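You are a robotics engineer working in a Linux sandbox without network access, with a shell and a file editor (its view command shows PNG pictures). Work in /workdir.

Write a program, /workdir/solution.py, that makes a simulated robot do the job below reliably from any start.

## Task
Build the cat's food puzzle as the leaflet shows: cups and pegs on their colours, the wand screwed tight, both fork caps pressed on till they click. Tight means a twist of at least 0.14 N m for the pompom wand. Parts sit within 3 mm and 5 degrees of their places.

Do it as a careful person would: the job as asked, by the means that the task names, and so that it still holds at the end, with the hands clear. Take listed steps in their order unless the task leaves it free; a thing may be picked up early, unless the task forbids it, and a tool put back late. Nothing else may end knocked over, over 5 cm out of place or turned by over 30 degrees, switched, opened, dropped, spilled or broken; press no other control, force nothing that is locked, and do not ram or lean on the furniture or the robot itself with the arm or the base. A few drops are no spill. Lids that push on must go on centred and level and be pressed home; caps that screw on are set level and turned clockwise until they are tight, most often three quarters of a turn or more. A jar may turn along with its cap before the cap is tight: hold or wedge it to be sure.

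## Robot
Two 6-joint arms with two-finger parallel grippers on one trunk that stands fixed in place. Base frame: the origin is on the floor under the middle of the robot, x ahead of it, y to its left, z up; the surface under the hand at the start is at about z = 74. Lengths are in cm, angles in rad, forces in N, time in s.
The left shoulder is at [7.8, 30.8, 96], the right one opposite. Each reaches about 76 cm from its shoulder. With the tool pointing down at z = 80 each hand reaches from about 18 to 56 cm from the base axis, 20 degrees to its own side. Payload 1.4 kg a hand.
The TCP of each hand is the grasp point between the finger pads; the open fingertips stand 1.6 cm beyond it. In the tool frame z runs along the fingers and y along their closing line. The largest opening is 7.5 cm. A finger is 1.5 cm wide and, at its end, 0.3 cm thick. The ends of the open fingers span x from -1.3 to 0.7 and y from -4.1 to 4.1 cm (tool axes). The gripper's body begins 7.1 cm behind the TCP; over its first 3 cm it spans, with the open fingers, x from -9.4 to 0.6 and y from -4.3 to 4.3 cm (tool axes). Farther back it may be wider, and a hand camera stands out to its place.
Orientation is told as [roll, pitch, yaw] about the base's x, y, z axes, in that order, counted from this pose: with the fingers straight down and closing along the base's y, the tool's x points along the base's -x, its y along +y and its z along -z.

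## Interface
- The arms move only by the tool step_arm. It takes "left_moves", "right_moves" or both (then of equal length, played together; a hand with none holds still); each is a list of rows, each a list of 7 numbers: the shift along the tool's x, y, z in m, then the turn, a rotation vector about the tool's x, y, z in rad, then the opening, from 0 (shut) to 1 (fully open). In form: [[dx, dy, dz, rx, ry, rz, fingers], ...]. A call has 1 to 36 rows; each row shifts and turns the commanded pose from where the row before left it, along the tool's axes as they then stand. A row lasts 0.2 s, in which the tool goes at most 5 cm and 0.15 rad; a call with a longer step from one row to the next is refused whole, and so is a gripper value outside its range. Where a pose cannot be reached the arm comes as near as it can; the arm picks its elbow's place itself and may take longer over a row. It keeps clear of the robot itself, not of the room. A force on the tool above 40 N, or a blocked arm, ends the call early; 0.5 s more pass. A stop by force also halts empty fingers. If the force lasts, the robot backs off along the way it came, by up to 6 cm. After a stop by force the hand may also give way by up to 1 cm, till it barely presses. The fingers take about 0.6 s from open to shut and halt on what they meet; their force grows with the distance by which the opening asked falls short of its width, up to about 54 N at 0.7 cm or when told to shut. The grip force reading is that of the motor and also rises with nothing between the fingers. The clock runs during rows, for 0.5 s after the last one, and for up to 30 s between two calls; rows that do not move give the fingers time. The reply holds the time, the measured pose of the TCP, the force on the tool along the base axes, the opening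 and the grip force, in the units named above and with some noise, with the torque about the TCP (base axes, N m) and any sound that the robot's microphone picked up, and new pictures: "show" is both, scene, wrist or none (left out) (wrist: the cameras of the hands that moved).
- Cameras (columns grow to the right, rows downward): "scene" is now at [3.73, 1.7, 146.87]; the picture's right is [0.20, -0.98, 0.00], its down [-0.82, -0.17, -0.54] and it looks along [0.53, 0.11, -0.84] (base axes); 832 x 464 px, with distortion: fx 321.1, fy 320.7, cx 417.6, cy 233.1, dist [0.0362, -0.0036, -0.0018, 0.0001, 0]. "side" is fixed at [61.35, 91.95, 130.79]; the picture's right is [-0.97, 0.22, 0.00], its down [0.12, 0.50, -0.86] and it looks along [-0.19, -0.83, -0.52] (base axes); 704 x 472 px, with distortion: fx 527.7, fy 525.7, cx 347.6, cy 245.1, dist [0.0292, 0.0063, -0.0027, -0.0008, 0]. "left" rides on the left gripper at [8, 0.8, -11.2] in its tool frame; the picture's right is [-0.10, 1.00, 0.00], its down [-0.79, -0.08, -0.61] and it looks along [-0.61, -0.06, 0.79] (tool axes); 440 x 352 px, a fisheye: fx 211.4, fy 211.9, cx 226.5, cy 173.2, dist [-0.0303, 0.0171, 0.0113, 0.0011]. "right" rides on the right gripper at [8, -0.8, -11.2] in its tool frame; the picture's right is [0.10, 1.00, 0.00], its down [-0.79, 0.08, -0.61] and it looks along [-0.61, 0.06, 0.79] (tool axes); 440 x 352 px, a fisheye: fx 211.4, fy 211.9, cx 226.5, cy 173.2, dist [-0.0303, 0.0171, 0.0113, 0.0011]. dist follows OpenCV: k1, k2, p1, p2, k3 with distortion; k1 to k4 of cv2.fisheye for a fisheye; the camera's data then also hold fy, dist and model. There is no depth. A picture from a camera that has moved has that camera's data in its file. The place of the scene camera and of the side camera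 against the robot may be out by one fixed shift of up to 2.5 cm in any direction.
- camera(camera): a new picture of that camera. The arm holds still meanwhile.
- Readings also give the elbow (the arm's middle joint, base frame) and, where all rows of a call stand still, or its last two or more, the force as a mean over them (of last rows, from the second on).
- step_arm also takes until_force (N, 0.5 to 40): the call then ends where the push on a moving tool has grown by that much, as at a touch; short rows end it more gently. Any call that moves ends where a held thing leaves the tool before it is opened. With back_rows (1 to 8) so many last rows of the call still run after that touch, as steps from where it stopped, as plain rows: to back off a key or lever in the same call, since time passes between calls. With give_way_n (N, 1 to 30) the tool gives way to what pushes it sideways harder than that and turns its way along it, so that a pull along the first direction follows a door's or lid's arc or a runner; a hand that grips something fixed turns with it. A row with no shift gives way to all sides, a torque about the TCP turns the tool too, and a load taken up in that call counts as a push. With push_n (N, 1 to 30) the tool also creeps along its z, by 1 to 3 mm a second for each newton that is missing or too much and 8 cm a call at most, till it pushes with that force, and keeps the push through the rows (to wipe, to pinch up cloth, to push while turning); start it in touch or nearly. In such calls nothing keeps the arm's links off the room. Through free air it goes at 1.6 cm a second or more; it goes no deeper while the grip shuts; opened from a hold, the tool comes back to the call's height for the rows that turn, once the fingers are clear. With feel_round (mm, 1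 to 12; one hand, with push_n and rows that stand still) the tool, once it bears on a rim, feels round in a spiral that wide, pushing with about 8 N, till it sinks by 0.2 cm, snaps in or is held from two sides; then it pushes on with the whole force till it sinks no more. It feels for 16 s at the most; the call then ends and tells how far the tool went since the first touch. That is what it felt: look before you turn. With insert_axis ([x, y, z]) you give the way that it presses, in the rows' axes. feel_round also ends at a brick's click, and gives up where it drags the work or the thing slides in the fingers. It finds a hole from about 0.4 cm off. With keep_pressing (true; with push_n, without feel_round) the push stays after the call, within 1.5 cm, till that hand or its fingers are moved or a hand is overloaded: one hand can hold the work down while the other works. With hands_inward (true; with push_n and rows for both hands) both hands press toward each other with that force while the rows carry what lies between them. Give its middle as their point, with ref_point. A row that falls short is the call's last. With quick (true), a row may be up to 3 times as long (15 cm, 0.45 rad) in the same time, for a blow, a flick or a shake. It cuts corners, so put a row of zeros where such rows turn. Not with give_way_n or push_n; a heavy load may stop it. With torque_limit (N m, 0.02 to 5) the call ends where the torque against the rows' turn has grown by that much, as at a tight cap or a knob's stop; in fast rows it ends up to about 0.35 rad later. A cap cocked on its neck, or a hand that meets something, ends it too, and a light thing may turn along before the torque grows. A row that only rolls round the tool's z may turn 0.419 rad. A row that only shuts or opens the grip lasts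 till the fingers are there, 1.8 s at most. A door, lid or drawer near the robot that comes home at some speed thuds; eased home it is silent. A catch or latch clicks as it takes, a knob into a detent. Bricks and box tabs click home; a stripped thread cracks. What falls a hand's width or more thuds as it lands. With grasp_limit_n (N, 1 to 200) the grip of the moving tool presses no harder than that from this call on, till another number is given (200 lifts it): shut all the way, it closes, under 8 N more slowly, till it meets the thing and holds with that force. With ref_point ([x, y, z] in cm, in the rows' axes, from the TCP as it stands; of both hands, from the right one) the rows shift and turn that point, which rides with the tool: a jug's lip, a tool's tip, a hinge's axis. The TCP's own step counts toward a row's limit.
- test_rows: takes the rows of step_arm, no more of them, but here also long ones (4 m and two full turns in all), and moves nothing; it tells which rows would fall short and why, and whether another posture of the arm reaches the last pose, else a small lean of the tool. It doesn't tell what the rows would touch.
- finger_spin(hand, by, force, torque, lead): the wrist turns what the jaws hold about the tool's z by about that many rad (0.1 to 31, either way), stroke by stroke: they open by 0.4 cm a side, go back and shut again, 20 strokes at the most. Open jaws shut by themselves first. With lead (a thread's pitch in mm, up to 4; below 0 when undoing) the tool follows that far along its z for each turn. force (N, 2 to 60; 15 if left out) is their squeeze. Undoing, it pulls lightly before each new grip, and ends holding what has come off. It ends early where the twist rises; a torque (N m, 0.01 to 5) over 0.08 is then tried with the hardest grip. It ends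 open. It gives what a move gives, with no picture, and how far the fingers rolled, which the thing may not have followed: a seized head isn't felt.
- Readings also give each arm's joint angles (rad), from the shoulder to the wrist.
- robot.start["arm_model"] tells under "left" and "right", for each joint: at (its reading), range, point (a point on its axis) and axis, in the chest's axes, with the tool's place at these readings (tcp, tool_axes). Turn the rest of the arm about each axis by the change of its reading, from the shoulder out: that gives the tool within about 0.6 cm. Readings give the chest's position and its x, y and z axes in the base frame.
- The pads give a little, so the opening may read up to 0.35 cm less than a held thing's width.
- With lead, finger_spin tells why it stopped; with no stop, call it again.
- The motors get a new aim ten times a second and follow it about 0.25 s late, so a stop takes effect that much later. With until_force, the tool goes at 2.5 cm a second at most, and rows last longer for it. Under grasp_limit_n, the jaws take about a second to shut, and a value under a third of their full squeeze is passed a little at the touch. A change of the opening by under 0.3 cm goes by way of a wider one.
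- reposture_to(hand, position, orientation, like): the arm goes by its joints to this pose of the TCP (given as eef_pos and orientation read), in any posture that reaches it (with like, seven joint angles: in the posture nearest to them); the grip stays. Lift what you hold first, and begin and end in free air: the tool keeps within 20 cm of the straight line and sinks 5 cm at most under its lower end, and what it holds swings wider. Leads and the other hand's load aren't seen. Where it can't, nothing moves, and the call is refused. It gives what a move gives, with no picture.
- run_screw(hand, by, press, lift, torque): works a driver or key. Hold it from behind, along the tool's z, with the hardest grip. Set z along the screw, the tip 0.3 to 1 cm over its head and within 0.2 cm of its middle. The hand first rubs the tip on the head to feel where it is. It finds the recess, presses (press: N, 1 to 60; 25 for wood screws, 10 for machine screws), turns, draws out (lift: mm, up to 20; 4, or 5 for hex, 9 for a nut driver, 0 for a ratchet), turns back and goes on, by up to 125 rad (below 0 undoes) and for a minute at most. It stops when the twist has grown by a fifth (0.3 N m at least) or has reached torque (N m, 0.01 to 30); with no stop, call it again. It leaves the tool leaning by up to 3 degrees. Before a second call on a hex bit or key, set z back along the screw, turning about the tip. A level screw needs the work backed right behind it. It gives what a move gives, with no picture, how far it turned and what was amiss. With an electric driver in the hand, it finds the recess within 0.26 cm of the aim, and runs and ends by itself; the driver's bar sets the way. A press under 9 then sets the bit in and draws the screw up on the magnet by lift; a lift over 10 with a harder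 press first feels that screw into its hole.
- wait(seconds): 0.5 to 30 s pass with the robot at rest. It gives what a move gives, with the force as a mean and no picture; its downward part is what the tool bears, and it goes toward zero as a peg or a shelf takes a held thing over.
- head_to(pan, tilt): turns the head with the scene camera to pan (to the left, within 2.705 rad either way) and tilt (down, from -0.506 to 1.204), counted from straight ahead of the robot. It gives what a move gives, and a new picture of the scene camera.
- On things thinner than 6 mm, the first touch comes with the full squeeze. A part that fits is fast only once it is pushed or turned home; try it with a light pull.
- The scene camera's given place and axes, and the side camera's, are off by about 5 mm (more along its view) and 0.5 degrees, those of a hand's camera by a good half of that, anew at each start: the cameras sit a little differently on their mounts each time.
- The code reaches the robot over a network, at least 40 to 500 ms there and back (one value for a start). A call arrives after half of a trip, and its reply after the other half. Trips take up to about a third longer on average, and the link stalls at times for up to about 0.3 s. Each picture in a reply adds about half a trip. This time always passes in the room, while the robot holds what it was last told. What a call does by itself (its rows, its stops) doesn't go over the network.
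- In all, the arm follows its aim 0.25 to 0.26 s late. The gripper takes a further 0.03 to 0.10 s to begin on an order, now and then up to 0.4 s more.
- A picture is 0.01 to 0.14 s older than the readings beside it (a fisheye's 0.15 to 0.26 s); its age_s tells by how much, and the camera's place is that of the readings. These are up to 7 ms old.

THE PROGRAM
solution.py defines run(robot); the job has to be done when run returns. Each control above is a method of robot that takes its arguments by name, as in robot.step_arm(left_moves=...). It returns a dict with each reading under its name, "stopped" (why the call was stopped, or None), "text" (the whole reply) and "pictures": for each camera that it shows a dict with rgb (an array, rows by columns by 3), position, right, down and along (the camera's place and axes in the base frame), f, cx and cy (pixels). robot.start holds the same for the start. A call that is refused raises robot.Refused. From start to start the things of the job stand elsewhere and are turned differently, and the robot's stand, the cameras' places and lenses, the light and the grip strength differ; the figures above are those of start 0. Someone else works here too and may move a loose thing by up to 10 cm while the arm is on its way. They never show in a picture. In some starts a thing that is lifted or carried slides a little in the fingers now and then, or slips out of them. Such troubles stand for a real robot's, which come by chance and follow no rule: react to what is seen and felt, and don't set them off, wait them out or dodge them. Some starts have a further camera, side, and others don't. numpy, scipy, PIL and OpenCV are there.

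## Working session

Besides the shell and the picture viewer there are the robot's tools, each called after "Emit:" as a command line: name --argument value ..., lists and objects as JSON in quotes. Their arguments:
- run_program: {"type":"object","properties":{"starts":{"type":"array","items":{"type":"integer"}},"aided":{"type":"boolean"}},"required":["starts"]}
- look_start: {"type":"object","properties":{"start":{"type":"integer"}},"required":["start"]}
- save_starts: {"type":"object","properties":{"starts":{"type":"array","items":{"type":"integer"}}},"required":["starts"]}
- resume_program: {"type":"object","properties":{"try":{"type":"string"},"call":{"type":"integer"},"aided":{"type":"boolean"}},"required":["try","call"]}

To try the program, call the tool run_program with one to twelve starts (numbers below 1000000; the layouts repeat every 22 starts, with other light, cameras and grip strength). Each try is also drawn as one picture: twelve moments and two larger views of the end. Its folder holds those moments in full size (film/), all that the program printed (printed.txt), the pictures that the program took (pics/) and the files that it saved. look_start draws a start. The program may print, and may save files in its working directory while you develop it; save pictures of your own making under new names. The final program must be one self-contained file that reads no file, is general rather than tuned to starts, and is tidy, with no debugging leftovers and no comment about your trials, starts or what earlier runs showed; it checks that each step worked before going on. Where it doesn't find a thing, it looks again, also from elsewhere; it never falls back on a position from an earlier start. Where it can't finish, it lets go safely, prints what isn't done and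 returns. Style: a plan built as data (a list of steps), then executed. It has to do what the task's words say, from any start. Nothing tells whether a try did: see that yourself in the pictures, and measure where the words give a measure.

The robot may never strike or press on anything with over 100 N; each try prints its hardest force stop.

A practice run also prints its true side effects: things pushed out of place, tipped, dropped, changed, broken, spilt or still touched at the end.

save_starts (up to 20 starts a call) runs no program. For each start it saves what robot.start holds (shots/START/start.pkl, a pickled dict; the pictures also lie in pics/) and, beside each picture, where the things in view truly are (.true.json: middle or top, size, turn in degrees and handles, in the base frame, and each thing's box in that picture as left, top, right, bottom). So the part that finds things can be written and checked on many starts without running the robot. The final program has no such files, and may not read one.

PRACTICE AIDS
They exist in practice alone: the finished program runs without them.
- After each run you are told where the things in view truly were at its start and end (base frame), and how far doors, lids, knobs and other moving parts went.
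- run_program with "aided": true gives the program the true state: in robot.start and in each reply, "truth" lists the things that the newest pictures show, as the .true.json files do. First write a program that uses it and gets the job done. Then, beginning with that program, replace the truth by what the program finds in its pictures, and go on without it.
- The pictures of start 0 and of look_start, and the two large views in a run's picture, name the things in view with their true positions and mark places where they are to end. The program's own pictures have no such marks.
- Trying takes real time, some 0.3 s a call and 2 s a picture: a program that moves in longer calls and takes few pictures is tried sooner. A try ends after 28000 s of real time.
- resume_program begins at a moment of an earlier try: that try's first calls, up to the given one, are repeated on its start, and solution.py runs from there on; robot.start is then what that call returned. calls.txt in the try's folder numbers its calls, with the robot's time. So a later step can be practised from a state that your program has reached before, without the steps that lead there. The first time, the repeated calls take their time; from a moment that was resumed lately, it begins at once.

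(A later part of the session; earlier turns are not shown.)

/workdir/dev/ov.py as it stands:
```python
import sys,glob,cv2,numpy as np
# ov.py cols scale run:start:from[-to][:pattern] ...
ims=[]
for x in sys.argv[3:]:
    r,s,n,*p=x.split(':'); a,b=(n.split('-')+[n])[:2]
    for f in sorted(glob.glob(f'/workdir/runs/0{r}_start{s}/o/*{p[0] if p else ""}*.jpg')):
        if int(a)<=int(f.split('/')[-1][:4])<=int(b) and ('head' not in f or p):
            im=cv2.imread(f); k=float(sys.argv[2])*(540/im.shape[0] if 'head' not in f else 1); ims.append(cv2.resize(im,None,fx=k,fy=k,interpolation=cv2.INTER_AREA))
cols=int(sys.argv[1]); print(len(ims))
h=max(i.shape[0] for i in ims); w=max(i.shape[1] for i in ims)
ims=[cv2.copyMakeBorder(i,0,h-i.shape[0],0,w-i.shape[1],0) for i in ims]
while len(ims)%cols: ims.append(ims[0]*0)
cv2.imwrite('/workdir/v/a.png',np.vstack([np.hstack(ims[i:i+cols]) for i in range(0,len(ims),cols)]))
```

View /workdir/v/a.png

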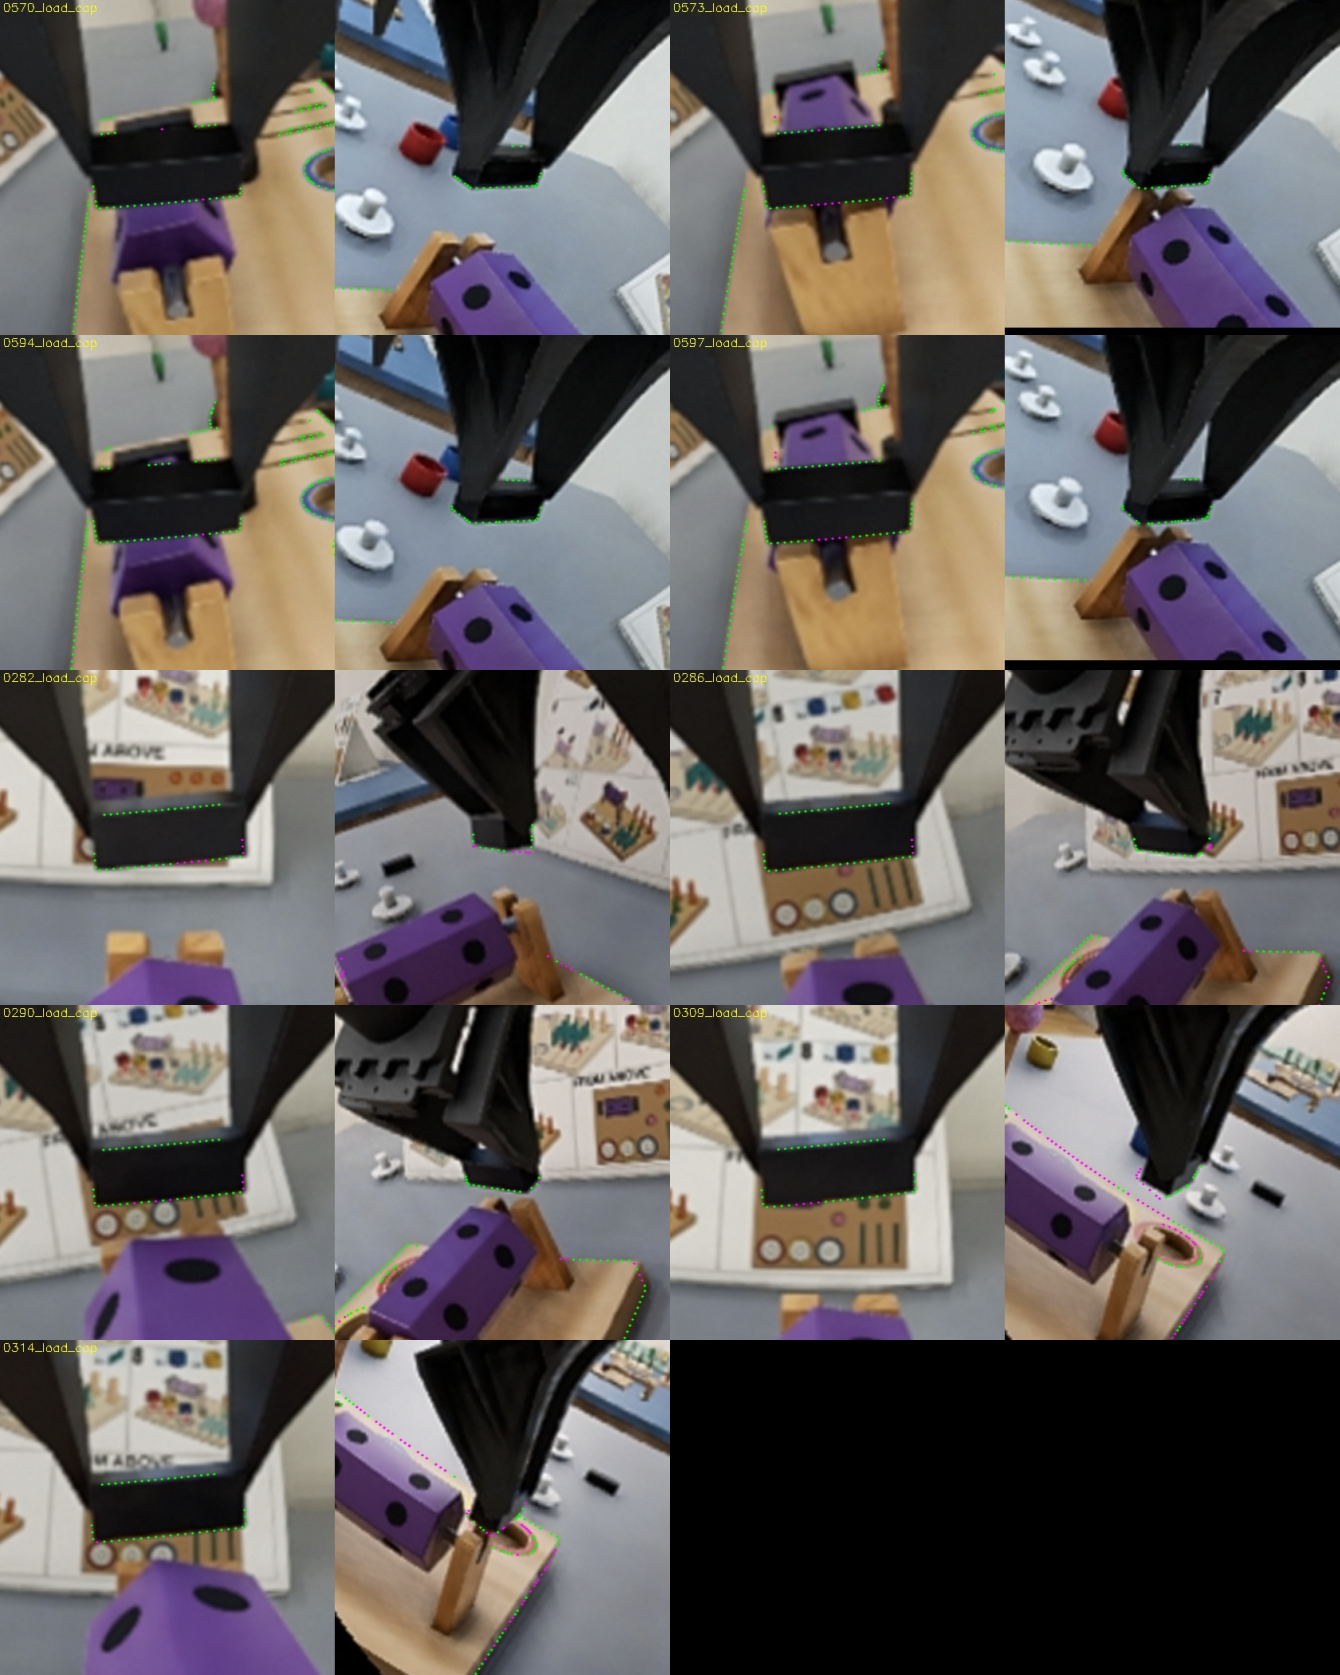

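```bash
cd /workdir && ./sk 031_start51 370 700; python3 dev/ov.py 6 0.55 31:51:370-380:spot 31:51:381-384:load 31:51:425-452 31:51:530-566:spot 31:51:530-560:left 31:53:270-280:spot 31:53:385-410:spot 31:56:378-400:spot; ls runs/031_start51/o | awk -F_ '$1>=420 && $1<=566' | tr '\n' ' '
```

```text
 401 cap l g19 t50 w1.6>table 27.0 -9.0 ; 413 ~ step_arm heard: thud; 414 ~ step_arm stopped in row 1 (left hand): the held thing left the tool; the commanded pose is now the meas; 414 Trouble: the cap slipped out of the fingers; 422 = examine 0.88 (25.8 -5.2 74.8 y27 l90); 422 cap l90 r g15 t90 w1.6 HANDED>board -13.6 5.0 ; 429 hand_over right; 547 Trouble: the cap does not click on; 560 cap l g4 t20 w4.2>board -13.6 5.0 ; 654 Trouble: the cap does not click on; 668 cap l g5 t30 w4.2>board -13.6 5.0 ;
10
0422_fallen_cap.jpg 0422_head.jpg 0424_spot_cap.jpg 0434_load_cap.jpg 0447_load_cap.jpg 0450_load_cap.jpg 0472_load_cap.jpg 0476_load_cap.jpg 0496_load_cap.jpg 0500_load_cap.jpg 0520_load_cap.jpg 0526_load_cap.jpg 0552_load_cap.jpg 0558_left_cap.jpg 0560_head.jpg 0561_spot_cap.jpg 
```

View /workdir/v/a.png

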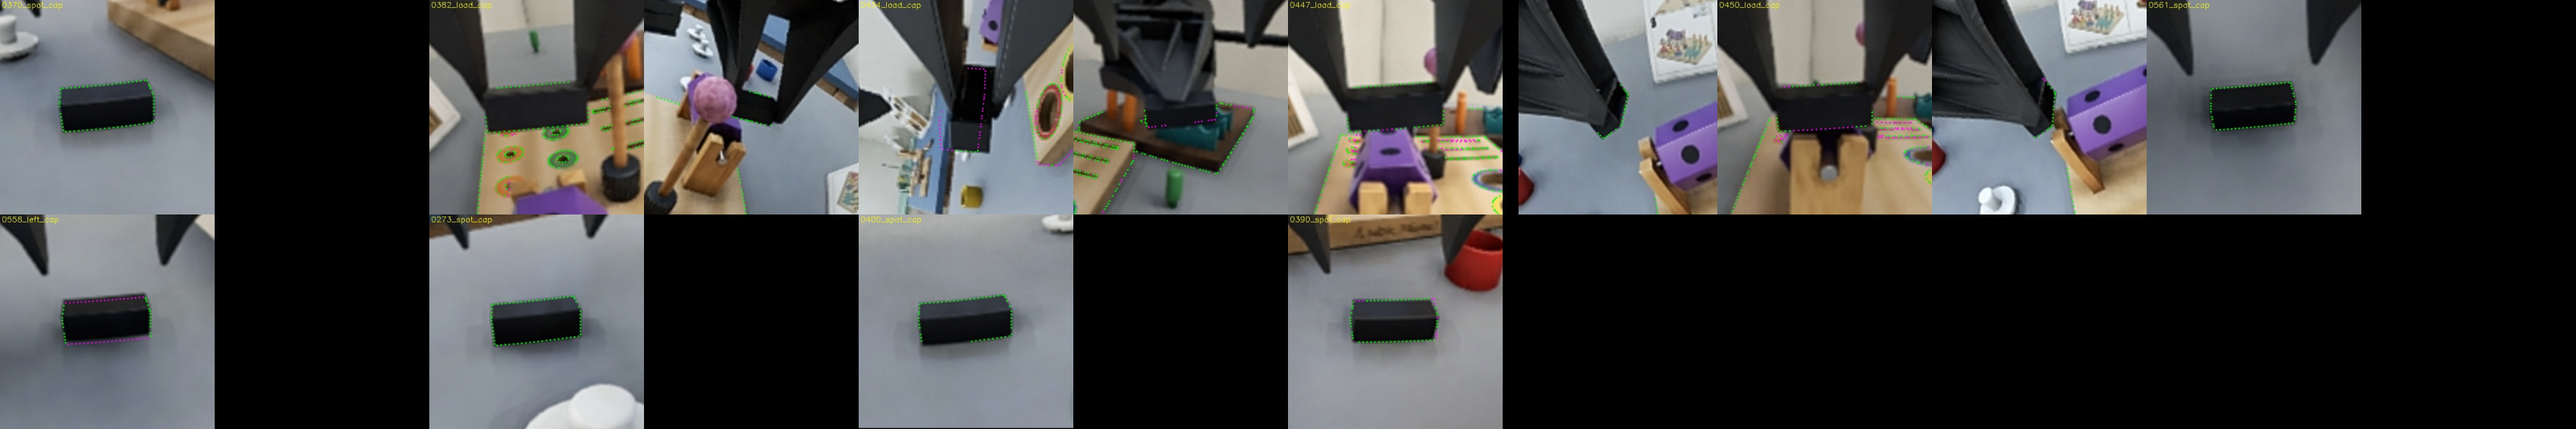

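```bash
cd /workdir && wc -l src/* && cat src/i_skills.py
```

```text
   173 src/a_geometry.py
   223 src/b_shapes.py
   246 src/c_vision.py
   137 src/d_world.py
   156 src/e_find.py
   496 src/f_plan.py
   337 src/g_arm.py
   170 src/h_cell.py
   406 src/i_skills.py
   205 src/j_main.py
  2549 total
# ----------------------------------------------------------------------------- taking and putting


def headroom(part, tool):
    """How far the hand must withdraw from a grasp for the fingertips to be well above the part."""
    return max(2.0, (apply(part.T, part.shape.corners) - tool[:3, 3]).dot(way_out(tool)).max() + 1.7) + 1.0


def spot(world, view, part):
    """Finds a part anew in a picture from just above it."""
    was, turns = part.T, part.kind not in ROUND or not upright(part.T)
    spread = level_freedom(0.7, 0.12 * turns, 0.15) if part.carrier is None else level_freedom(0.05, 0.005 * turns)
    score, T = best_pose([view], part, world.things(), [was], spread, 400, pivot=part.shape.middle)
    if score < (0.35 if part.carrier is None else 0.15):
        score, T = find_standing(view, part, world.things(), was[:3, 3]) if upright(was) else (0, None)
        if score < 0.65:
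            world.lose(part, was)
            raise Trouble(f"the {part.kind} is not where it was")
        part.put(T)
        raise Changed(f"the {part.kind} lies elsewhere")
    part.put(T, part.carrier)
    moved = between(was, T)
    if norm(moved[3:]) > 1.0 or norm(moved[:3]) > 12 * DEG:
        raise Changed(f"the {part.kind} lies a little otherwise")


def reach_in(arm, T, back):
    """Brings the open fingers round something, starting so far back."""
    arm.move(nudged(arm.target(), between(arm.where(), shifted(T, back))), pace=2.0)
    arm.settle(shifted(T, back), 0.15)
    if arm.move(nudged(arm.target(), between(arm.where(), T)), pace=0.6, until_force=11):
        arm.move(shifted(arm.target(), back), pace=1.0)
        raise Trouble("the fingers met something on their way")
    arm.settle(T, 0.12)


def shut_on(arm, part, grasp, turn):
    """Shuts the fingers on a part; returns whether they hold it as they should."""
    arm.move(opening=0, still=1, grasp_limit_n=SQUEEZE.get(part.kind, FULL_SQUEEZE))
    if not max(0.3, grasp.width - 0.85) < arm.width < grasp.width + 0.5:
        arm.move(opening=grasp.width + grasp.play, still=2)
        return False
    tool = arm.where()
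    arm.held, arm.watched, arm.across = part, False, turn[:3, :3] @ grasp.across
    arm.grip = inv(tool) @ gripped(tool, part.T, arm.across)
    arm.show_load()
    return True


def pick(cell, part, leg):
    world, arm, grasp = cell.world, cell.arms[leg.side], leg.grasp
    G = leg.turn @ grasp.G
    cell.shunned.append((arm.side, grasp))
    back = headroom(part, part.T @ G) * way_out(part.T @ G)
    above = shifted(part.T @ G, back)
    above = arm.way_up(above, above[2, 3] + part.middle[2] + 8 - apply(above, LENS)[2])[-1]
    arm.travel(above, opening=grasp.width + grasp.play, look=True)
    views = [arm.look(part.carrier, search=True)]
    spot(world, views[0], part)
    reach_in(arm, part.T @ G, back)
    views.append(arm.look())
    loose = 1.0 if part.carrier is None else 0.25
    fit(views, part, world.things(), level_freedom(0.25, 0.002 if part.kind in ROUND and upright(part.T) else 0.03, 0.12) * loose)
    part.put(part.T, part.carrier)
    arm.settle(part.T @ G, 0.2)
    if not shut_on(arm, part, grasp, leg.turn):
        arm.move(shifted(arm.target(), back), pace=1.0)
        world.lose(part, part.T)
        raise Trouble(f"the fingers did not shut on the {part.kind}")
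    if arm.rise(3.2, pace=0.7):
        raise Trouble(f"the {part.kind} did not come free")
    cell.shunned.pop()


def hand_over(world, giver, seats):
    """Passes the held part to the other hand, which can bring it to one of the seats. Returns that seat."""
    part, taker = giver.held, giver.partner
    meeting = best_meeting(world, part, giver.side, [(0.0, Grasp(inv(giver.grip), giver.width, LET_GO))], seats)[2]
    if meeting is None:
        raise Trouble(f"the {part.kind} can't be handed over")
    G, planned, grasp = meeting.turn @ meeting.grasp.G, giver.grip, meeting.grasp
    giver.travel(meeting.T @ inv(planned))
    taker.travel(meeting.T @ G @ at(0, 0, -6), opening=grasp.width + grasp.play + 0.6, look=True)
    giver.watched = True
    giver.look_at_load(giver.both_views(None))
    giver.watched = False
    slide = between(planned, giver.grip)
    if norm(slide[3:]) > 0.8 or norm(slide[:3]) > 12 * DEG:
        raise Changed(f"the {part.kind} slid in the fingers")
    reach_in(taker, part.T @ G @ at(0, 0, -3), -2 * (part.T @ G)[:3, 2])
    fit([taker.look()], part, world.things(), np.diag([0.01] * 3 + [0.15] * 3))
    reach_in(taker, part.T @ G, -3 * (part.T @ G)[:3, 2])
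    if not shut_on(taker, part, grasp, meeting.turn):
        taker.move(taker.target() @ at(0, 0, -6), pace=1.0)
        raise Trouble(f"the other hand did not get hold of the {part.kind}")
    giver.held = None
    giver.move(opening=giver.width + 1.3, still=2)
    giver.move(giver.target() @ at(0, 0, -5), pace=1.0)
    giver.park()
    return meeting.seat


def hover(arm, seat, entry):
    """Brings the held part to where it enters its seat, by sight. The grip is first measured higher up, clear of the seat's edges."""
    planned = arm.grip
    arm.travel(raised(entry(), 2.5) @ inv(planned))
    if seat.depth or arm.held.kind in SLENDER:
        arm.ask_to_watch(entry())
    for search, within in ((True, 0.15), (False, 0.06))[:2 if seat.depth else 1]:
        arm.look_at_load(arm.both_views(seat.carrier, search))
        slide = between(planned, arm.grip)
        if norm(slide[3:]) > 0.7 or norm(slide[:3]) > 6 * DEG:
            raise Changed(f"the {arm.held.kind} slid in the fingers")
        if arm.settle(entry(), within) > 0.55:
            raise Trouble(f"the {arm.held.kind} can't be brought over its place")


def off_seat(arm, seat, turn):
    """By new pictures: how high over its seat the held part is, how far aside, and by what angle it leans."""
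    arm.look_at_load(arm.both_views(seat.carrier))
    miss = between(seat.T @ turn, arm.load())
    return miss[5], norm(miss[3:5]), norm(miss[:2])


def let_go(world, arm, seat, turn):
    """Opens the fingers, withdraws them and looks whether the part has stayed."""
    part = arm.held
    arm.ease()
    arm.move(opening=arm.width + LET_GO + 0.1, still=2)
    T = seat.T @ turn
    if seat.carrier is None:
        T = shifted(T, (arm.load() - T)[:3, 3] * (1, 1, 0))
    arm.held = None
    part.put(T, seat.carrier)
    out = headroom(part, arm.where()) * way_out(arm.where())
    if out[2] < 0.98 * norm(out):
        arm.move(shifted(arm.target(), out / 2), pace=1.0)
    arm.rise(out[2], look=True)
    if not still_there(world, arm.both_views(seat.carrier), part):
        world.lose(part, T)
        raise Trouble(f"the {part.kind} did not stay in its place")


def press_home(arm, home, force):
    """Presses the held part straight down, wherever it stands and turned like home, until it sinks no more."""
    for _ in range(5):
        was = arm.load()
        T = pose(home[:3, :3], was[:3, 3] - 0.3 * UP)
        arm.bear((T, -force * UP, T[:3, 3]))
        if (was - arm.load())[2, 3] < 0.15 and arm.force[2] > 0.5 * force:
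            break


def shed(world, arm):
    """Lets go of the held part just above the table, however it sits in the fingers."""
    part, options = arm.held, []
    for (spot_, _), tilt in itertools.product(free_spots(world, part), (0, 20, 40)):
        T = pose(tool_axes(math.atan2(*(spot_ - arm_base(arm.side)[:2])[::-1]), tilt * DEG), (*spot_, 90))
        T = raised(T, 0.2 - clearance(arm.balls(T), [], 99))
        if arm.room(T) > 1 and clearance(arm.balls(T, spread=2), arm.obstacles(), floor=0) > 1.5:
            options.append((abs(spot_[1]) + tilt, T))
    if not options:
        raise Trouble(f"there is nowhere to put the {part.kind}")
    arm.travel(min(options, key=lambda entry: entry[0])[1], pace=2.0)
    arm.held = None
    arm.move(opening=arm.width + 2, still=3)
    arm.rise(9)
    world.lose(part, part.T)


def set_down(arm, seat, turn):
    """Puts the held part on the table."""
    hover(arm, seat, lambda: seat.entry(turn))
    press_home(arm, seat.T @ turn, 2.0)


def sink_straight(arm, seat, turn, proud):
    """Lowers the held part gently into its seat, keeping it over the middle; returns whether it has gone in."""
    hover(arm, seat, lambda: seat.entry(turn))
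    home, free = seat.T @ turn, arm.lag()[2]
    for _ in range(7):
        miss = between(arm.load(), home)
        if -miss[5] < max(seat.depth - 0.4, proud + 0.15):
            return True
        if arm.lag()[2] < free - 0.4:
            break
        arm.move(nudged(arm.target() @ arm.grip, np.r_[0.5 * miss[:3], 0.5 * miss[3:5], -0.25]) @ inv(arm.grip), pace=0.25)
    high, aside, lean = off_seat(arm, seat, turn)
    return high < seat.depth - 0.25 or aside < 0.07


def feel_in(arm, seat, turn):
    """Lets the held part feel round for its seat; returns whether it has gone in."""
    hover(arm, seat, lambda: seat.entry(turn))
    arm.move(still=3, push_n=8, feel_round=4, insert_axis=(-UP @ arm.target()[:3, :3]).tolist())
    arm.aim, arm.adrift = arm.told, True
    return (arm.load() - seat.T)[2, 3] < seat.depth - 0.3


def hook_in(arm, seat, turn, hook):
    """Dips a corner of the held part into its seat, draws it snug against the wall there and levels the part."""
    def stage(M, draw, down):
        return seat.T @ M @ turn, seat.T[:3, :3] @ (draw * hook.pull - down * UP), apply(seat.T @ M, hook.corner)

    def at_corner(lean, deeper):
        return hook.at(apply(inv(seat.T) @ arm.load() @ inv(turn), hook.corner) + deeper * (hook.pull - UP), lean)

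    hover(arm, seat, lambda: seat.T @ hook.poses(seat.depth)[0] @ turn)
    landed = hook.at(hook.corner - hook.short + (seat.depth - 0.05) * UP)
    arm.bear(stage(landed, 0, 0), stage(raised(landed, -0.1), 0, 2.5))
    arm.bear(stage(hook.poses(seat.depth)[1], 1.8, 2.5))
    for _ in range(3):
        was = arm.load()
        arm.bear(stage(at_corner(1, 0.1), 2.0, 2.5))
        if norm((was - arm.load())[:3, 3]) < 0.12:
            break
    arm.bear(stage(at_corner(0, 0.1), 1.5, 3.0))


def fit_hooks(arm, seat, turn, hooks):
    """Those of the hooks that arm and hand have room for, the roomiest first."""
    things, options = arm.obstacles(), []
    for hook in hooks:
        tools = [seat.T @ M @ turn @ inv(arm.grip) for M in hook.poses(seat.depth)]
        spare = min(arm.room(T) for T in tools + [raised(tools[0], 3)])
        gap = clearance(np.vstack([arm.balls(T, loaded=False) for T in tools]), things, 1.0)
        if spare > 0.1 and gap > 0.05:
            options.append((min(spare, 2) / 2 + gap, hook))
    return [hook for _, hook in sorted(options, key=lambda entry: -entry[0])]


def hooks_for(arm, seat, turn):
    """The hooks for the held part. A round one is drawn along the camera's view, in which its place is least sure."""
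    kind, ahead = arm.held.kind, unit((turn @ inv(arm.grip) @ arm.camera)[:2, 2])
    if kind not in FEET:
        return []
    directions = [ahead, -ahead] if kind in ROUND else list(itertools.product((1, -1), repeat=2))
    for lean in (1.0, 0.5, 0.0):
        hooks = fit_hooks(arm, seat, turn, [Hook.of(kind, direction, lean) for direction in directions])
        if hooks:
            return hooks
    return []


def press_in(arm, seat, turn, proud=0.0):
    """Puts the held part into its seat and presses it home, or to proud above that. If it won't go straight, it is hooked in."""
    kind = arm.held.kind
    for attempt in range(5):
        hooks = hooks_for(arm, seat, turn) if attempt > 1 and kind not in ROUND else []
        if hooks:
            hook_in(arm, seat, turn, hooks[attempt % len(hooks)])
        if hooks or (feel_in(arm, seat, turn) if attempt == 2 else sink_straight(arm, seat, turn, proud)):
            press_home(arm, seat.T @ turn, 6.0 if kind in FEET else 2.5)
            high, aside, lean = off_seat(arm, seat, turn)
            if -0.5 < high - proud < 0.25 and aside < 0.6 and lean < 7 * DEG:
                return
        arm.ease()
        arm.rise(max(1.0, (seat.entry(turn) - arm.load())[2, 3] + 0.5), pace=0.6)
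    raise Trouble(f"the {kind} does not go into its place")


# ----------------------------------------------------------------------------- the wand

TIGHT = 0.2
POMPOM = 11.5
NUT_RESTS = 0.3
WAND_WAY = (at(0, 0, 1.1), at(0, 0, 0, -25 * DEG), at(0, 0, 0, 25 * DEG))


def strokes(arm, foot, tools):
    """The longest clockwise swing round the wand that the arm has room for, given poses of the tool on the pompom."""
    things = [t for t in arm.obstacles() if t.kind != "wand"]
    swings = []
    for tool in tools:
        ends = []
        for sense in (1, -1):
            way = [turned(tool, sense * a * DEG * UP, foot) for a in range(0, 71, 5)]
            ends.append(list(itertools.takewhile(lambda T: arm.room(T) > 0.7 and clearance(arm.balls(T, False, 1.7), things) > 0.7, way)))
        swings.append(ends[0][:0:-1] + [tool] + ends[1][1:] if ends[0] or len(tools) == 1 else [])
    return max(swings, key=len)


def screw_on(arm, seat, turn):
    """Sets the wand's nut on the stud and turns it stroke by stroke until the twist is high enough."""
    press_in(arm, seat, turn, NUT_RESTS)
    wand, foot, tool = arm.held, seat.T[:3, 3], arm.where()
    arm.ease()
    arm.partner.park()
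    tool = shifted(tool, (foot - apply(arm.load(), (0, 0, POMPOM))) * (1, 1, 0))
    stroke = strokes(arm, foot, [tool])
    stroke = stroke[next(i for i, T in enumerate(stroke) if T is tool):]
    yaw = math.atan2(*(foot - arm_base(arm.side))[1::-1])
    full = strokes(arm, foot, [pose(tool_axes(yaw, t * DEG), foot + (POMPOM + 0.25) * UP) for t in (20, 30, 10, 38, 45, 52)])
    if len(full) < 5:
        full = strokes(arm, foot, [tool])
    idle = []
    for _ in range(60):
        stopped = arm.move(*stroke, still=2, torque_limit=TIGHT)
        twist = arm.torque[2] - (np.median(idle) if idle else 0.0)
        if not stopped and twist < 0.1:
            idle.append(arm.torque[2])
        elif tighten(arm, foot, arm.torque[2] - twist):
            arm.grip = inv(arm.where()) @ seat.T @ turn
            return
        arm.ease()
        arm.move(opening=4.4, still=1)
        arm.held = None
        wand.put(seat.T @ turn, seat.carrier)
        nearest = min(range(len(full)), key=lambda i: norm(between(arm.target(), full[i])[:3]))
        stroke = full
        if arm.move(*full[nearest::-1]):
            raise Trouble("the hand was stopped at the wand")
        arm.settle(full[0], 0.15)
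        arm.move(opening=0, still=1, grasp_limit_n=SQUEEZE["wand"])
        if arm.width < 2.0:
            arm.move(opening=4.4, still=1)
            arm.rise(4)
            arm.world.lose(wand, wand.T)
            raise Trouble("the wand did not stay on its stud")
        arm.held = wand
        arm.grip = inv(arm.where()) @ wand.T
    raise Trouble("the wand does not get tight")


def tighten(arm, foot, idle):
    """Turns on by small steps, at last with the hardest grip. Returns whether the twist stayed high."""
    twists = []
    for k in range(16):
        onward = turned(arm.target(), -2 * DEG * UP, foot)
        if arm.room(onward) < 0.4 or clearance(arm.balls(onward, False), arm.obstacles()) < 0.4:
            break
        arm.move(onward, still=3, grasp_limit_n=SQUEEZE["wand"] if k < 8 else FULL_SQUEEZE)
        twists.append(arm.torque[2] - idle)
        if k >= 1 and (min(twists[-2:]) > TIGHT or twists[-1] > 1.5 * TIGHT):
            return True
        if k >= 5 and max(twists[-3:]) < 0.07:
            break
    return False


# ----------------------------------------------------------------------------- the caps

CAP_SINKS = 0.8


def cap_hooks(outward):
    """A cap dips on the side away from the drum."""
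    return [Hook.of("cap", (outward, end)) for end in (-1, 1)]


def clip_on(arm, seat, turn):
    """Hooks the cap over the fork, brings both upright and presses until it clicks."""
    for attempt in range(4):
        hooks = fit_hooks(arm, seat, turn, cap_hooks(np.sign(seat.via[0][0, 3])))
        if not hooks:
            break
        arm.heard = ""
        hook_in(arm, seat, turn, hooks[attempt % len(hooks)])
        amends = np.zeros(6)
        for force in (4, 8, 12, 14, 15, 15, 17, 19):
            home = seat.T @ turn
            T = nudged(raised(home, (arm.load() - home)[2, 3] - 0.1), amends)
            arm.bear((T, -force * UP, T[:3, 3]), pace=0.7, look=force > 12)
            if force > 12:
                arm.look(seat.carrier)
            if "snap" in arm.heard or "click" in arm.heard:
                return
            miss = between(arm.load(), home)
            if force > 12 and miss[5] < -0.45:
                break
            amends += 0.7 * np.clip(miss, -np.repeat((4 * DEG, 0.5), 3), np.repeat((4 * DEG, 0.5), 3)) * (1, 1, 1, 1, 1, 0)
        arm.ease()
        arm.rise(2.5, pace=0.6)
    raise Trouble("the cap does not click on")


# ----------------------------------------------------------------------------- the board


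def drag_board(cell, side, pinch, way):
    """Pinches the board's wall at a cup well and draws the board along a way, bearing some of its weight."""
    world, arm = cell.world, cell.arms[side]
    arm.travel(raised(world.board.T @ pinch, 3.5), opening=3.6, look=True)
    arm.look(world.board, search=True)
    reach_in(arm, world.board.T @ pinch, 3.5 * UP)
    arm.move(opening=0, still=1, grasp_limit_n=FULL_SQUEEZE)
    tools, done, pull, lift = [T @ pinch for T in way], 0, 7.0, 5.0
    for _ in range(24):
        here = arm.where()[:3, 3]
        done = min(range(len(tools)), key=lambda i: norm(tools[i][:3, 3] - here))
        left = (tools[-1][:3, 3] - here) * (1, 1, 0)
        if norm(left) < 0.5 or pull > 30 or not 1.3 < arm.width < 2.4:
            break
        step = left * min(1.0, 1.5 / norm(left))
        T = pose(tools[min(done + 1, len(tools) - 1)][:3, :3], np.r_[(here + step)[:2], tools[0][2, 3]])
        if arm.move(arm.aim_to_push(T, pull * unit(left) + lift * UP, T[:3, 3]), pace=0.7):
            break
        lift += 0.7 * np.clip(arm.force[2] + 5.0 - 12 * max(0.0, arm.where()[2, 3] - tools[0][2, 3]), -4, 4)
        pull += 2.0 * np.clip(0.8 - (arm.where()[:3, 3] - here) @ step / (step @ step), -0.5, 1)
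    arm.ease()
    arm.move(opening=3.6, still=2)
    world.loosen(world.board, 0.7, 0.08, shifted(way[done], (arm.where() - tools[done])[:3, 3] * (1, 1, 0)))
    arm.rise(5)
    cell.close_view(world.board.middle, world.board)
```

```bash
cd /workdir && cat /tmp/x.py; cat dev/traces.py; cat mk.sh
```

```text
def bring_board_near(c): pass
def sweep(arm,seat,turn,off,lean,amp=0.5,down=2.5):
    kind=arm.held.kind; half=np.r_[np.broadcast_to(FEET[kind],2),1]
    view=(turn@inv(arm.grip)@arm.camera)[:2,2]
    ahead=np.r_[unit(view),0] if kind in ROUND else np.eye(3)[abs(view).argmax()]*np.sign(view[abs(view).argmax()])
    aside=np.cross(UP,ahead); edge=half*ahead; tilt=aside*lean*min(0.1/norm(edge),10*DEG)
    S=seat.T@off
    def P(along,high,l=1,side=0,yaw=0): return S@shifted(turned(turned(np.eye(4),l*tilt,edge),yaw*UP,edge),along*ahead+side*aside+high*UP)@turn
    def now(): 
        e=apply(inv(S)@arm.load()@inv(turn),edge)-edge; return e@ahead,e[2]
    def st(T,draw,dn): return T,S[:3,:3]@(draw*ahead-dn*UP),T[:3,3]
    arm.settle(P(-0.15,seat.depth+0.3),0.1)
    arm.bear(st(P(-0.15,seat.depth),0,0),st(P(-0.15,seat.depth-0.05),0,down))
    log=['%.1f/%.1f'%tuple(10*np.array(now()))]
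    for k in range(6):
        a,h=now()
        if h<seat.depth-0.45-0.2*lean: break
        l=1 if k<2 else 0.5 if k==2 else 0
        ph=np.arange(1,13)/6*2*np.pi; A=amp*(0.7+0.15*min(k,3))
        draw=lean*(1.0 if h<seat.depth-0.1 else 0.3)
        al=[-0.15+0.12*(k+i/12) if not lean else min(0.1,-0.15+0.2*(k+i/12)) for i in range(12)]
        arm.bear(*[st(P(al[i],min(h,seat.depth)-0.05,l,A*np.sin(p),0.8*DEG*np.sin(p/2)),draw,down) for i,p in enumerate(ph)],pace=3.0)
        log.append('%.1f/%.1f(%.0f)'%(*10*np.array(now()),arm.force[2]))
    return ' '.join(log)
def plain(arm,seat,turn,off):
    home=seat.T@off@turn; arm.settle(raised(home,seat.depth+0.35),0.06); free=arm.lag()[2]
    for _ in range(7):
        miss=between(arm.load(),home)
        if -miss[5]<seat.depth-0.4 or arm.lag()[2]<free-0.4: break
        arm.move(nudged(arm.target()@arm.grip,np.r_[0.5*miss[:3],0.5*miss[3:5],-0.25])@inv(arm.grip),pace=0.251)
    return ''
def feel(arm,seat,turn,off):
    arm.settle(raised(seat.T@off@turn,seat.depth+0.2),0.1)
    arm.move(still=3,push_n=8,feel_round=4,insert_axis=(-UP@arm.target()[:3,:3]).tolist()); arm.aim,arm.adrift=arm.told,True
    return ''
def bench(arm,seat,turn,proud=0):
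    ST['seat']=(seat,turn); say(_seat(arm,seat,turn)); hover(arm,seat,lambda:seat.entry(turn)); rng=np.random.default_rng(0)
    offs=[at(*rng.normal(0,0.09,2),0,rng.normal(0,0.4*DEG)) for _ in range(NT)]
    for name,f in METHODS:
        for off in offs:
            n0=ST['n']; t0=ST['t']; r=f(arm,seat,turn,off); h=(arm.load()-seat.T)[2,3]
            say('BENCH',name,'IN ' if h<seat.depth-0.35 else 'out',(off[:2,3]*10).round(1),'%.1f'%(heading(off)/DEG),_rel(arm),'F%.0f'%arm.force[2],ST['n']-n0,'%.0fs'%(ST['t']-t0),r)
            arm.ease(); arm.rise(max(0.6,(seat.entry(turn)-arm.load())[2,3]+0.2),pace=0.6)
            if arm.adrift: arm.rise(2); arm.resync(); arm.move(seat.entry(turn)@inv(arm.grip))
            if name=='feel' or off is offs[-1] or off is offs[NT//2]: arm.look_at_load(arm.both_views(seat.carrier))
    raise TimeoutError
NT=6
METHODS=[('plain',plain),('flat',lambda *a:sweep(*a,0)),('tilt',lambda *a:sweep(*a,1)),('feel',feel)]
for s in PLAN:
    if s.name in ('fences','forks'): s.fasten=bench
ONLY=['fences']
def _nc(cell,*a): dump(cell,'st'); ST['c0']=time.process_time()
trace('next_carry',_nc,lambda r,cell,*a:'none' if r[2] is None else '%s %s at %s %s %s -> %s (%.0fs cpu; total cpu %.0f wall %.0f)'%(r[1].colour,r[1].kind,ps(r[1].T),r[2].side,gname(r[2].grasp)+' HANDED'*r[2].handed,sname(r[2].seat),time.process_time()-ST['c0'],time.process_time()-ST['cpu'],time.time()-ST['wall']))
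trace('carry_out',lambda c,s:'======== '+s.name)
trace('bring_board_near',lambda c:dump(c,'st'))
trace('best_drag',None,lambda r,w,j:'stay' if r is None else '%s %s'%(r[0],tw(between(r[2][0],r[2][-1]))))
trace('drag_board',None,lambda r,c,s,p,way:'miss '+tw(between(way[-1],c.world.board.T)))
MAXT=14
def _rec(c,t,*a):
    ST['tr']=ST.get('tr',0)+1
    if ST['tr']>MAXT: raise TimeoutError('too many troubles')
    return '!!!! %s: %s'%(type(t).__name__,t)
trace('recover',_rec)
_print=print
def print(*a,**k):
    if a and a[0]=='trouble:': say('print',*a)
    else: _print(*a,**k)
trace('find_base',None,lambda r,v,b,p:'%s %.2f %s'%(b.kind,r[0],ps(r[1])))
trace('find_standing',None,lambda r,v,p,*a,**k:'%s %s %.2f %s'%(p.colour,p.kind,r[0],ps(r[1])))
def _fm(r,c,v,w): overlay([v],c.world.things(),None,'head',0,2); return '\n'+layout(c.world)
trace('find_missing',None,_fm,Cell)
trace('search',lambda c,p,v,e:p.kind,lambda r,c,p,v,e:ps(p.T),Cell)
trace('examine',lambda c,p,pt:str(pt),lambda r,*a:'%.2f %s'%(r[0],ps(r[1])),Cell)
def _ff0(vs,pts,p,th): keep(vs,'ff'); pickle.dump((pts,ST['cell'].world.parts.index(p)),open('lk/%04d.ff'%ST['n'],'wb')); ST['c1']=time.process_time()
def _ff(r,vs,pts,p,th): overlay(vs,[Thing(p.kind,p.shape,p.colour,r[1])],pts[-1],'fallen_'+p.kind); return 'cpu %.0f'%(time.process_time()-ST['c1'])
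trace('find_fallen',_ff0,_ff)
trace('hand_over',lambda w,g,s:g.side,lambda r,w,g,s:status(g.partner,'handed'))
trace('best_meeting',None,lambda r,w,p,s,h,se:None if len(h)>1 else '%.1f %s'%(r[0],r[2] and ps(r[2].T)+gname(r[2].grasp)))
trace('shed',lambda *a:'')
trace('inspect',lambda c:'',None,Cell)
def _look(v,a,base=None,search=False): return '%s good %d bias %s'%(a.side[0],v.good,tw(a.bias))
trace('look',None,_look,Arm)
def keep(vs,tag):
    dump(ST['cell'],'lk'); import copy; out=[]
    for v in vs:
        v=copy.copy(v); v.image=v.tones=None; v.hands=[(h.T,[i for i,s in enumerate(ROBOT) if s is h.shape][0]) for h in v.hands]; out.append(v.__dict__)
    pickle.dump(out,open('lk/%04d.views'%ST['n'],'wb'))
def _lal(r,a,vs): overlay(vs,[a.held]+a.world.bases,a.held.middle,'load_'+a.held.kind,70); return '%s moved %s'%(' '.join('%.0f/%d'%support([v],a.held,a.world.things()) for v in vs),tw(between(vs[0].tool@ST['grip'],vs[0].tool@a.grip)))
trace('look_at_load',lambda a,vs:(ST.update(grip=a.grip),keep(vs,'load'))[0],_lal,Arm)
def _sp0(w,v,p): ST['was']=p.T; keep([v],'spot')
def _sp(r,w,v,p): overlay([v],[p],p.middle,'spot_'+p.kind); return '%.2f moved %s'%(shown_well([v],p,w.things()),tw(between(ST['was'],p.T)))
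trace('spot',_sp0,_sp)
def _aw(r,a,pts):
    if not a.watched: return 'NONE'
    s=pts[:3,3]-apply(a.partner.where(),LENS); return 'far %.0f along %.2f cpu %.1f'%(norm(s),abs(unit(s)@a.where()[:3,1]),time.process_time()-ST['c1'])
trace('ask_to_watch',lambda *a:ST.update(c1=time.process_time()),_aw,Arm)
trace('pick',lambda c,p,l:p.kind,lambda r,c,p,l:status(c.arms[l.side],'picked'))
trace('reach_in',None,lambda r,a,T,h:'miss %s'%tw(between(T,a.where())))
trace('hover',None,lambda r,a,s,e:'miss %s'%tw(between(e(),a.load())))
def _rel(a):
    s,t=ST.get('seat',(None,None))
    if s is None or a.held is None: return ''
    m=between(s.T@t,a.load()); R=s.T[:3,:3]; return tw(np.r_[R.T@m[:3],R.T@m[3:]])
def _seat(a,s,t,*x):
    ST['seat']=(s,t); T=s.T@t@inv(a.grip); v=s.T[:3,:3].T@(T@a.camera)[:3,2]
    return 'tilt %.0f view %.2f %.2f room %.1f gap %.1f'%(math.acos(-T[2,2])/DEG,v[0],v[1],a.room(T),clearance(a.balls(T,False),a.obstacles()))
trace('bear',None,lambda r,a,*x,**k:status(a,'bear '+_rel(a)),Arm)
trace('hook_in',lambda a,s,t,h:'pull %s'%h.pull[:2])
trace('sink_straight',lambda *a:'',lambda r,a,*x:'%s %s'%(r,_rel(a)))
trace('feel_in',lambda *a:'',lambda r,a,*x:'%s %s'%(r,_rel(a)))
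trace('off_seat',None,lambda r,a,*x:_rel(a))
def _st(r,w,vs,p): keep(vs,'left'); overlay(vs,[p],p.middle,'left_'+p.kind); s,T=best_pose(vs,p,w.things(),[p.T],np.diag([.04,.04,.04,.2,.2,.2]),300); return '%s %.2f off %s'%(r,s,'' if T is None else tw(between(p.T,T)))
trace('still_there',None,_st)
trace('tighten',lambda a,f,i:'idle %.2f'%i,lambda r,*a:r)
for _n in('press_in','clip_on','set_down'): trace(_n,lambda *a,**k:(ST.update(fresh=True),_seat(*a))[1])
for _n in('screw_on','let_go'): trace(_n,lambda *a,**k:'')
def _mv(r,a,*p,**k):
    if k.get('pace')==0.25: status(a,'dn '+_rel(a))
    elif VERBOSE or 'torque_limit' in k or k.get('opening')==0 or a.held is not None and a.held.kind=='wand' and k.get('still'): status(a,'mv')
VERBOSE=False
trace('move',None,_mv,Arm)
_run=run
def run(robot):
    robot=Spy(robot); made=[]
    if BLOB:
        cell=restore(robot,base64.b64decode(BLOB)); G_['Cell'].__new__=lambda *a:cell; Cell.__init__=lambda *a:None; Cell.survey=lambda s:None
        if any(p.fitted for p in cell.world.parts): G_['bring_board_near']=lambda c:None
    init=Cell.__init__
    def spy_init(s,r): init(s,r); made.append(s); ST['cell']=s
    Cell.__init__=spy_init
    if ONLY: 
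        co=carry_out; G_['carry_out']=lambda c,s:co(c,s) if s.name in ONLY else None
    try: _run(robot)
    except Exception: say(traceback.format_exc()); print(traceback.format_exc()[-130:])
    say('END cpu %.0f wall %.0f\n'%(time.process_time()-ST['cpu'],time.time()-ST['wall'])+layout(made[0].world)); dump(made[0],'st')
#!/bin/sh
# usage: mk.sh final | mk.sh [-s state.pkl] [python statements...]
cd /workdir
if [ "$1" = "final" ]; then cat src/[a-j]_*.py > solution.py; else
S=""; if [ "$1" = "-s" ]; then S=$2; shift 2; fi
cat src/[a-j]_*.py dev/hook.py dev/traces.py > solution.py
if [ -n "$S" ]; then python3 -c "import base64;print('BLOB=%r'%base64.b64encode(open('$S','rb').read()))" >> solution.py; fi
for x in "$@"; do echo "$x" >> solution.py; done; fi
python3 -c "exec(open('solution.py').read(),{})"
```

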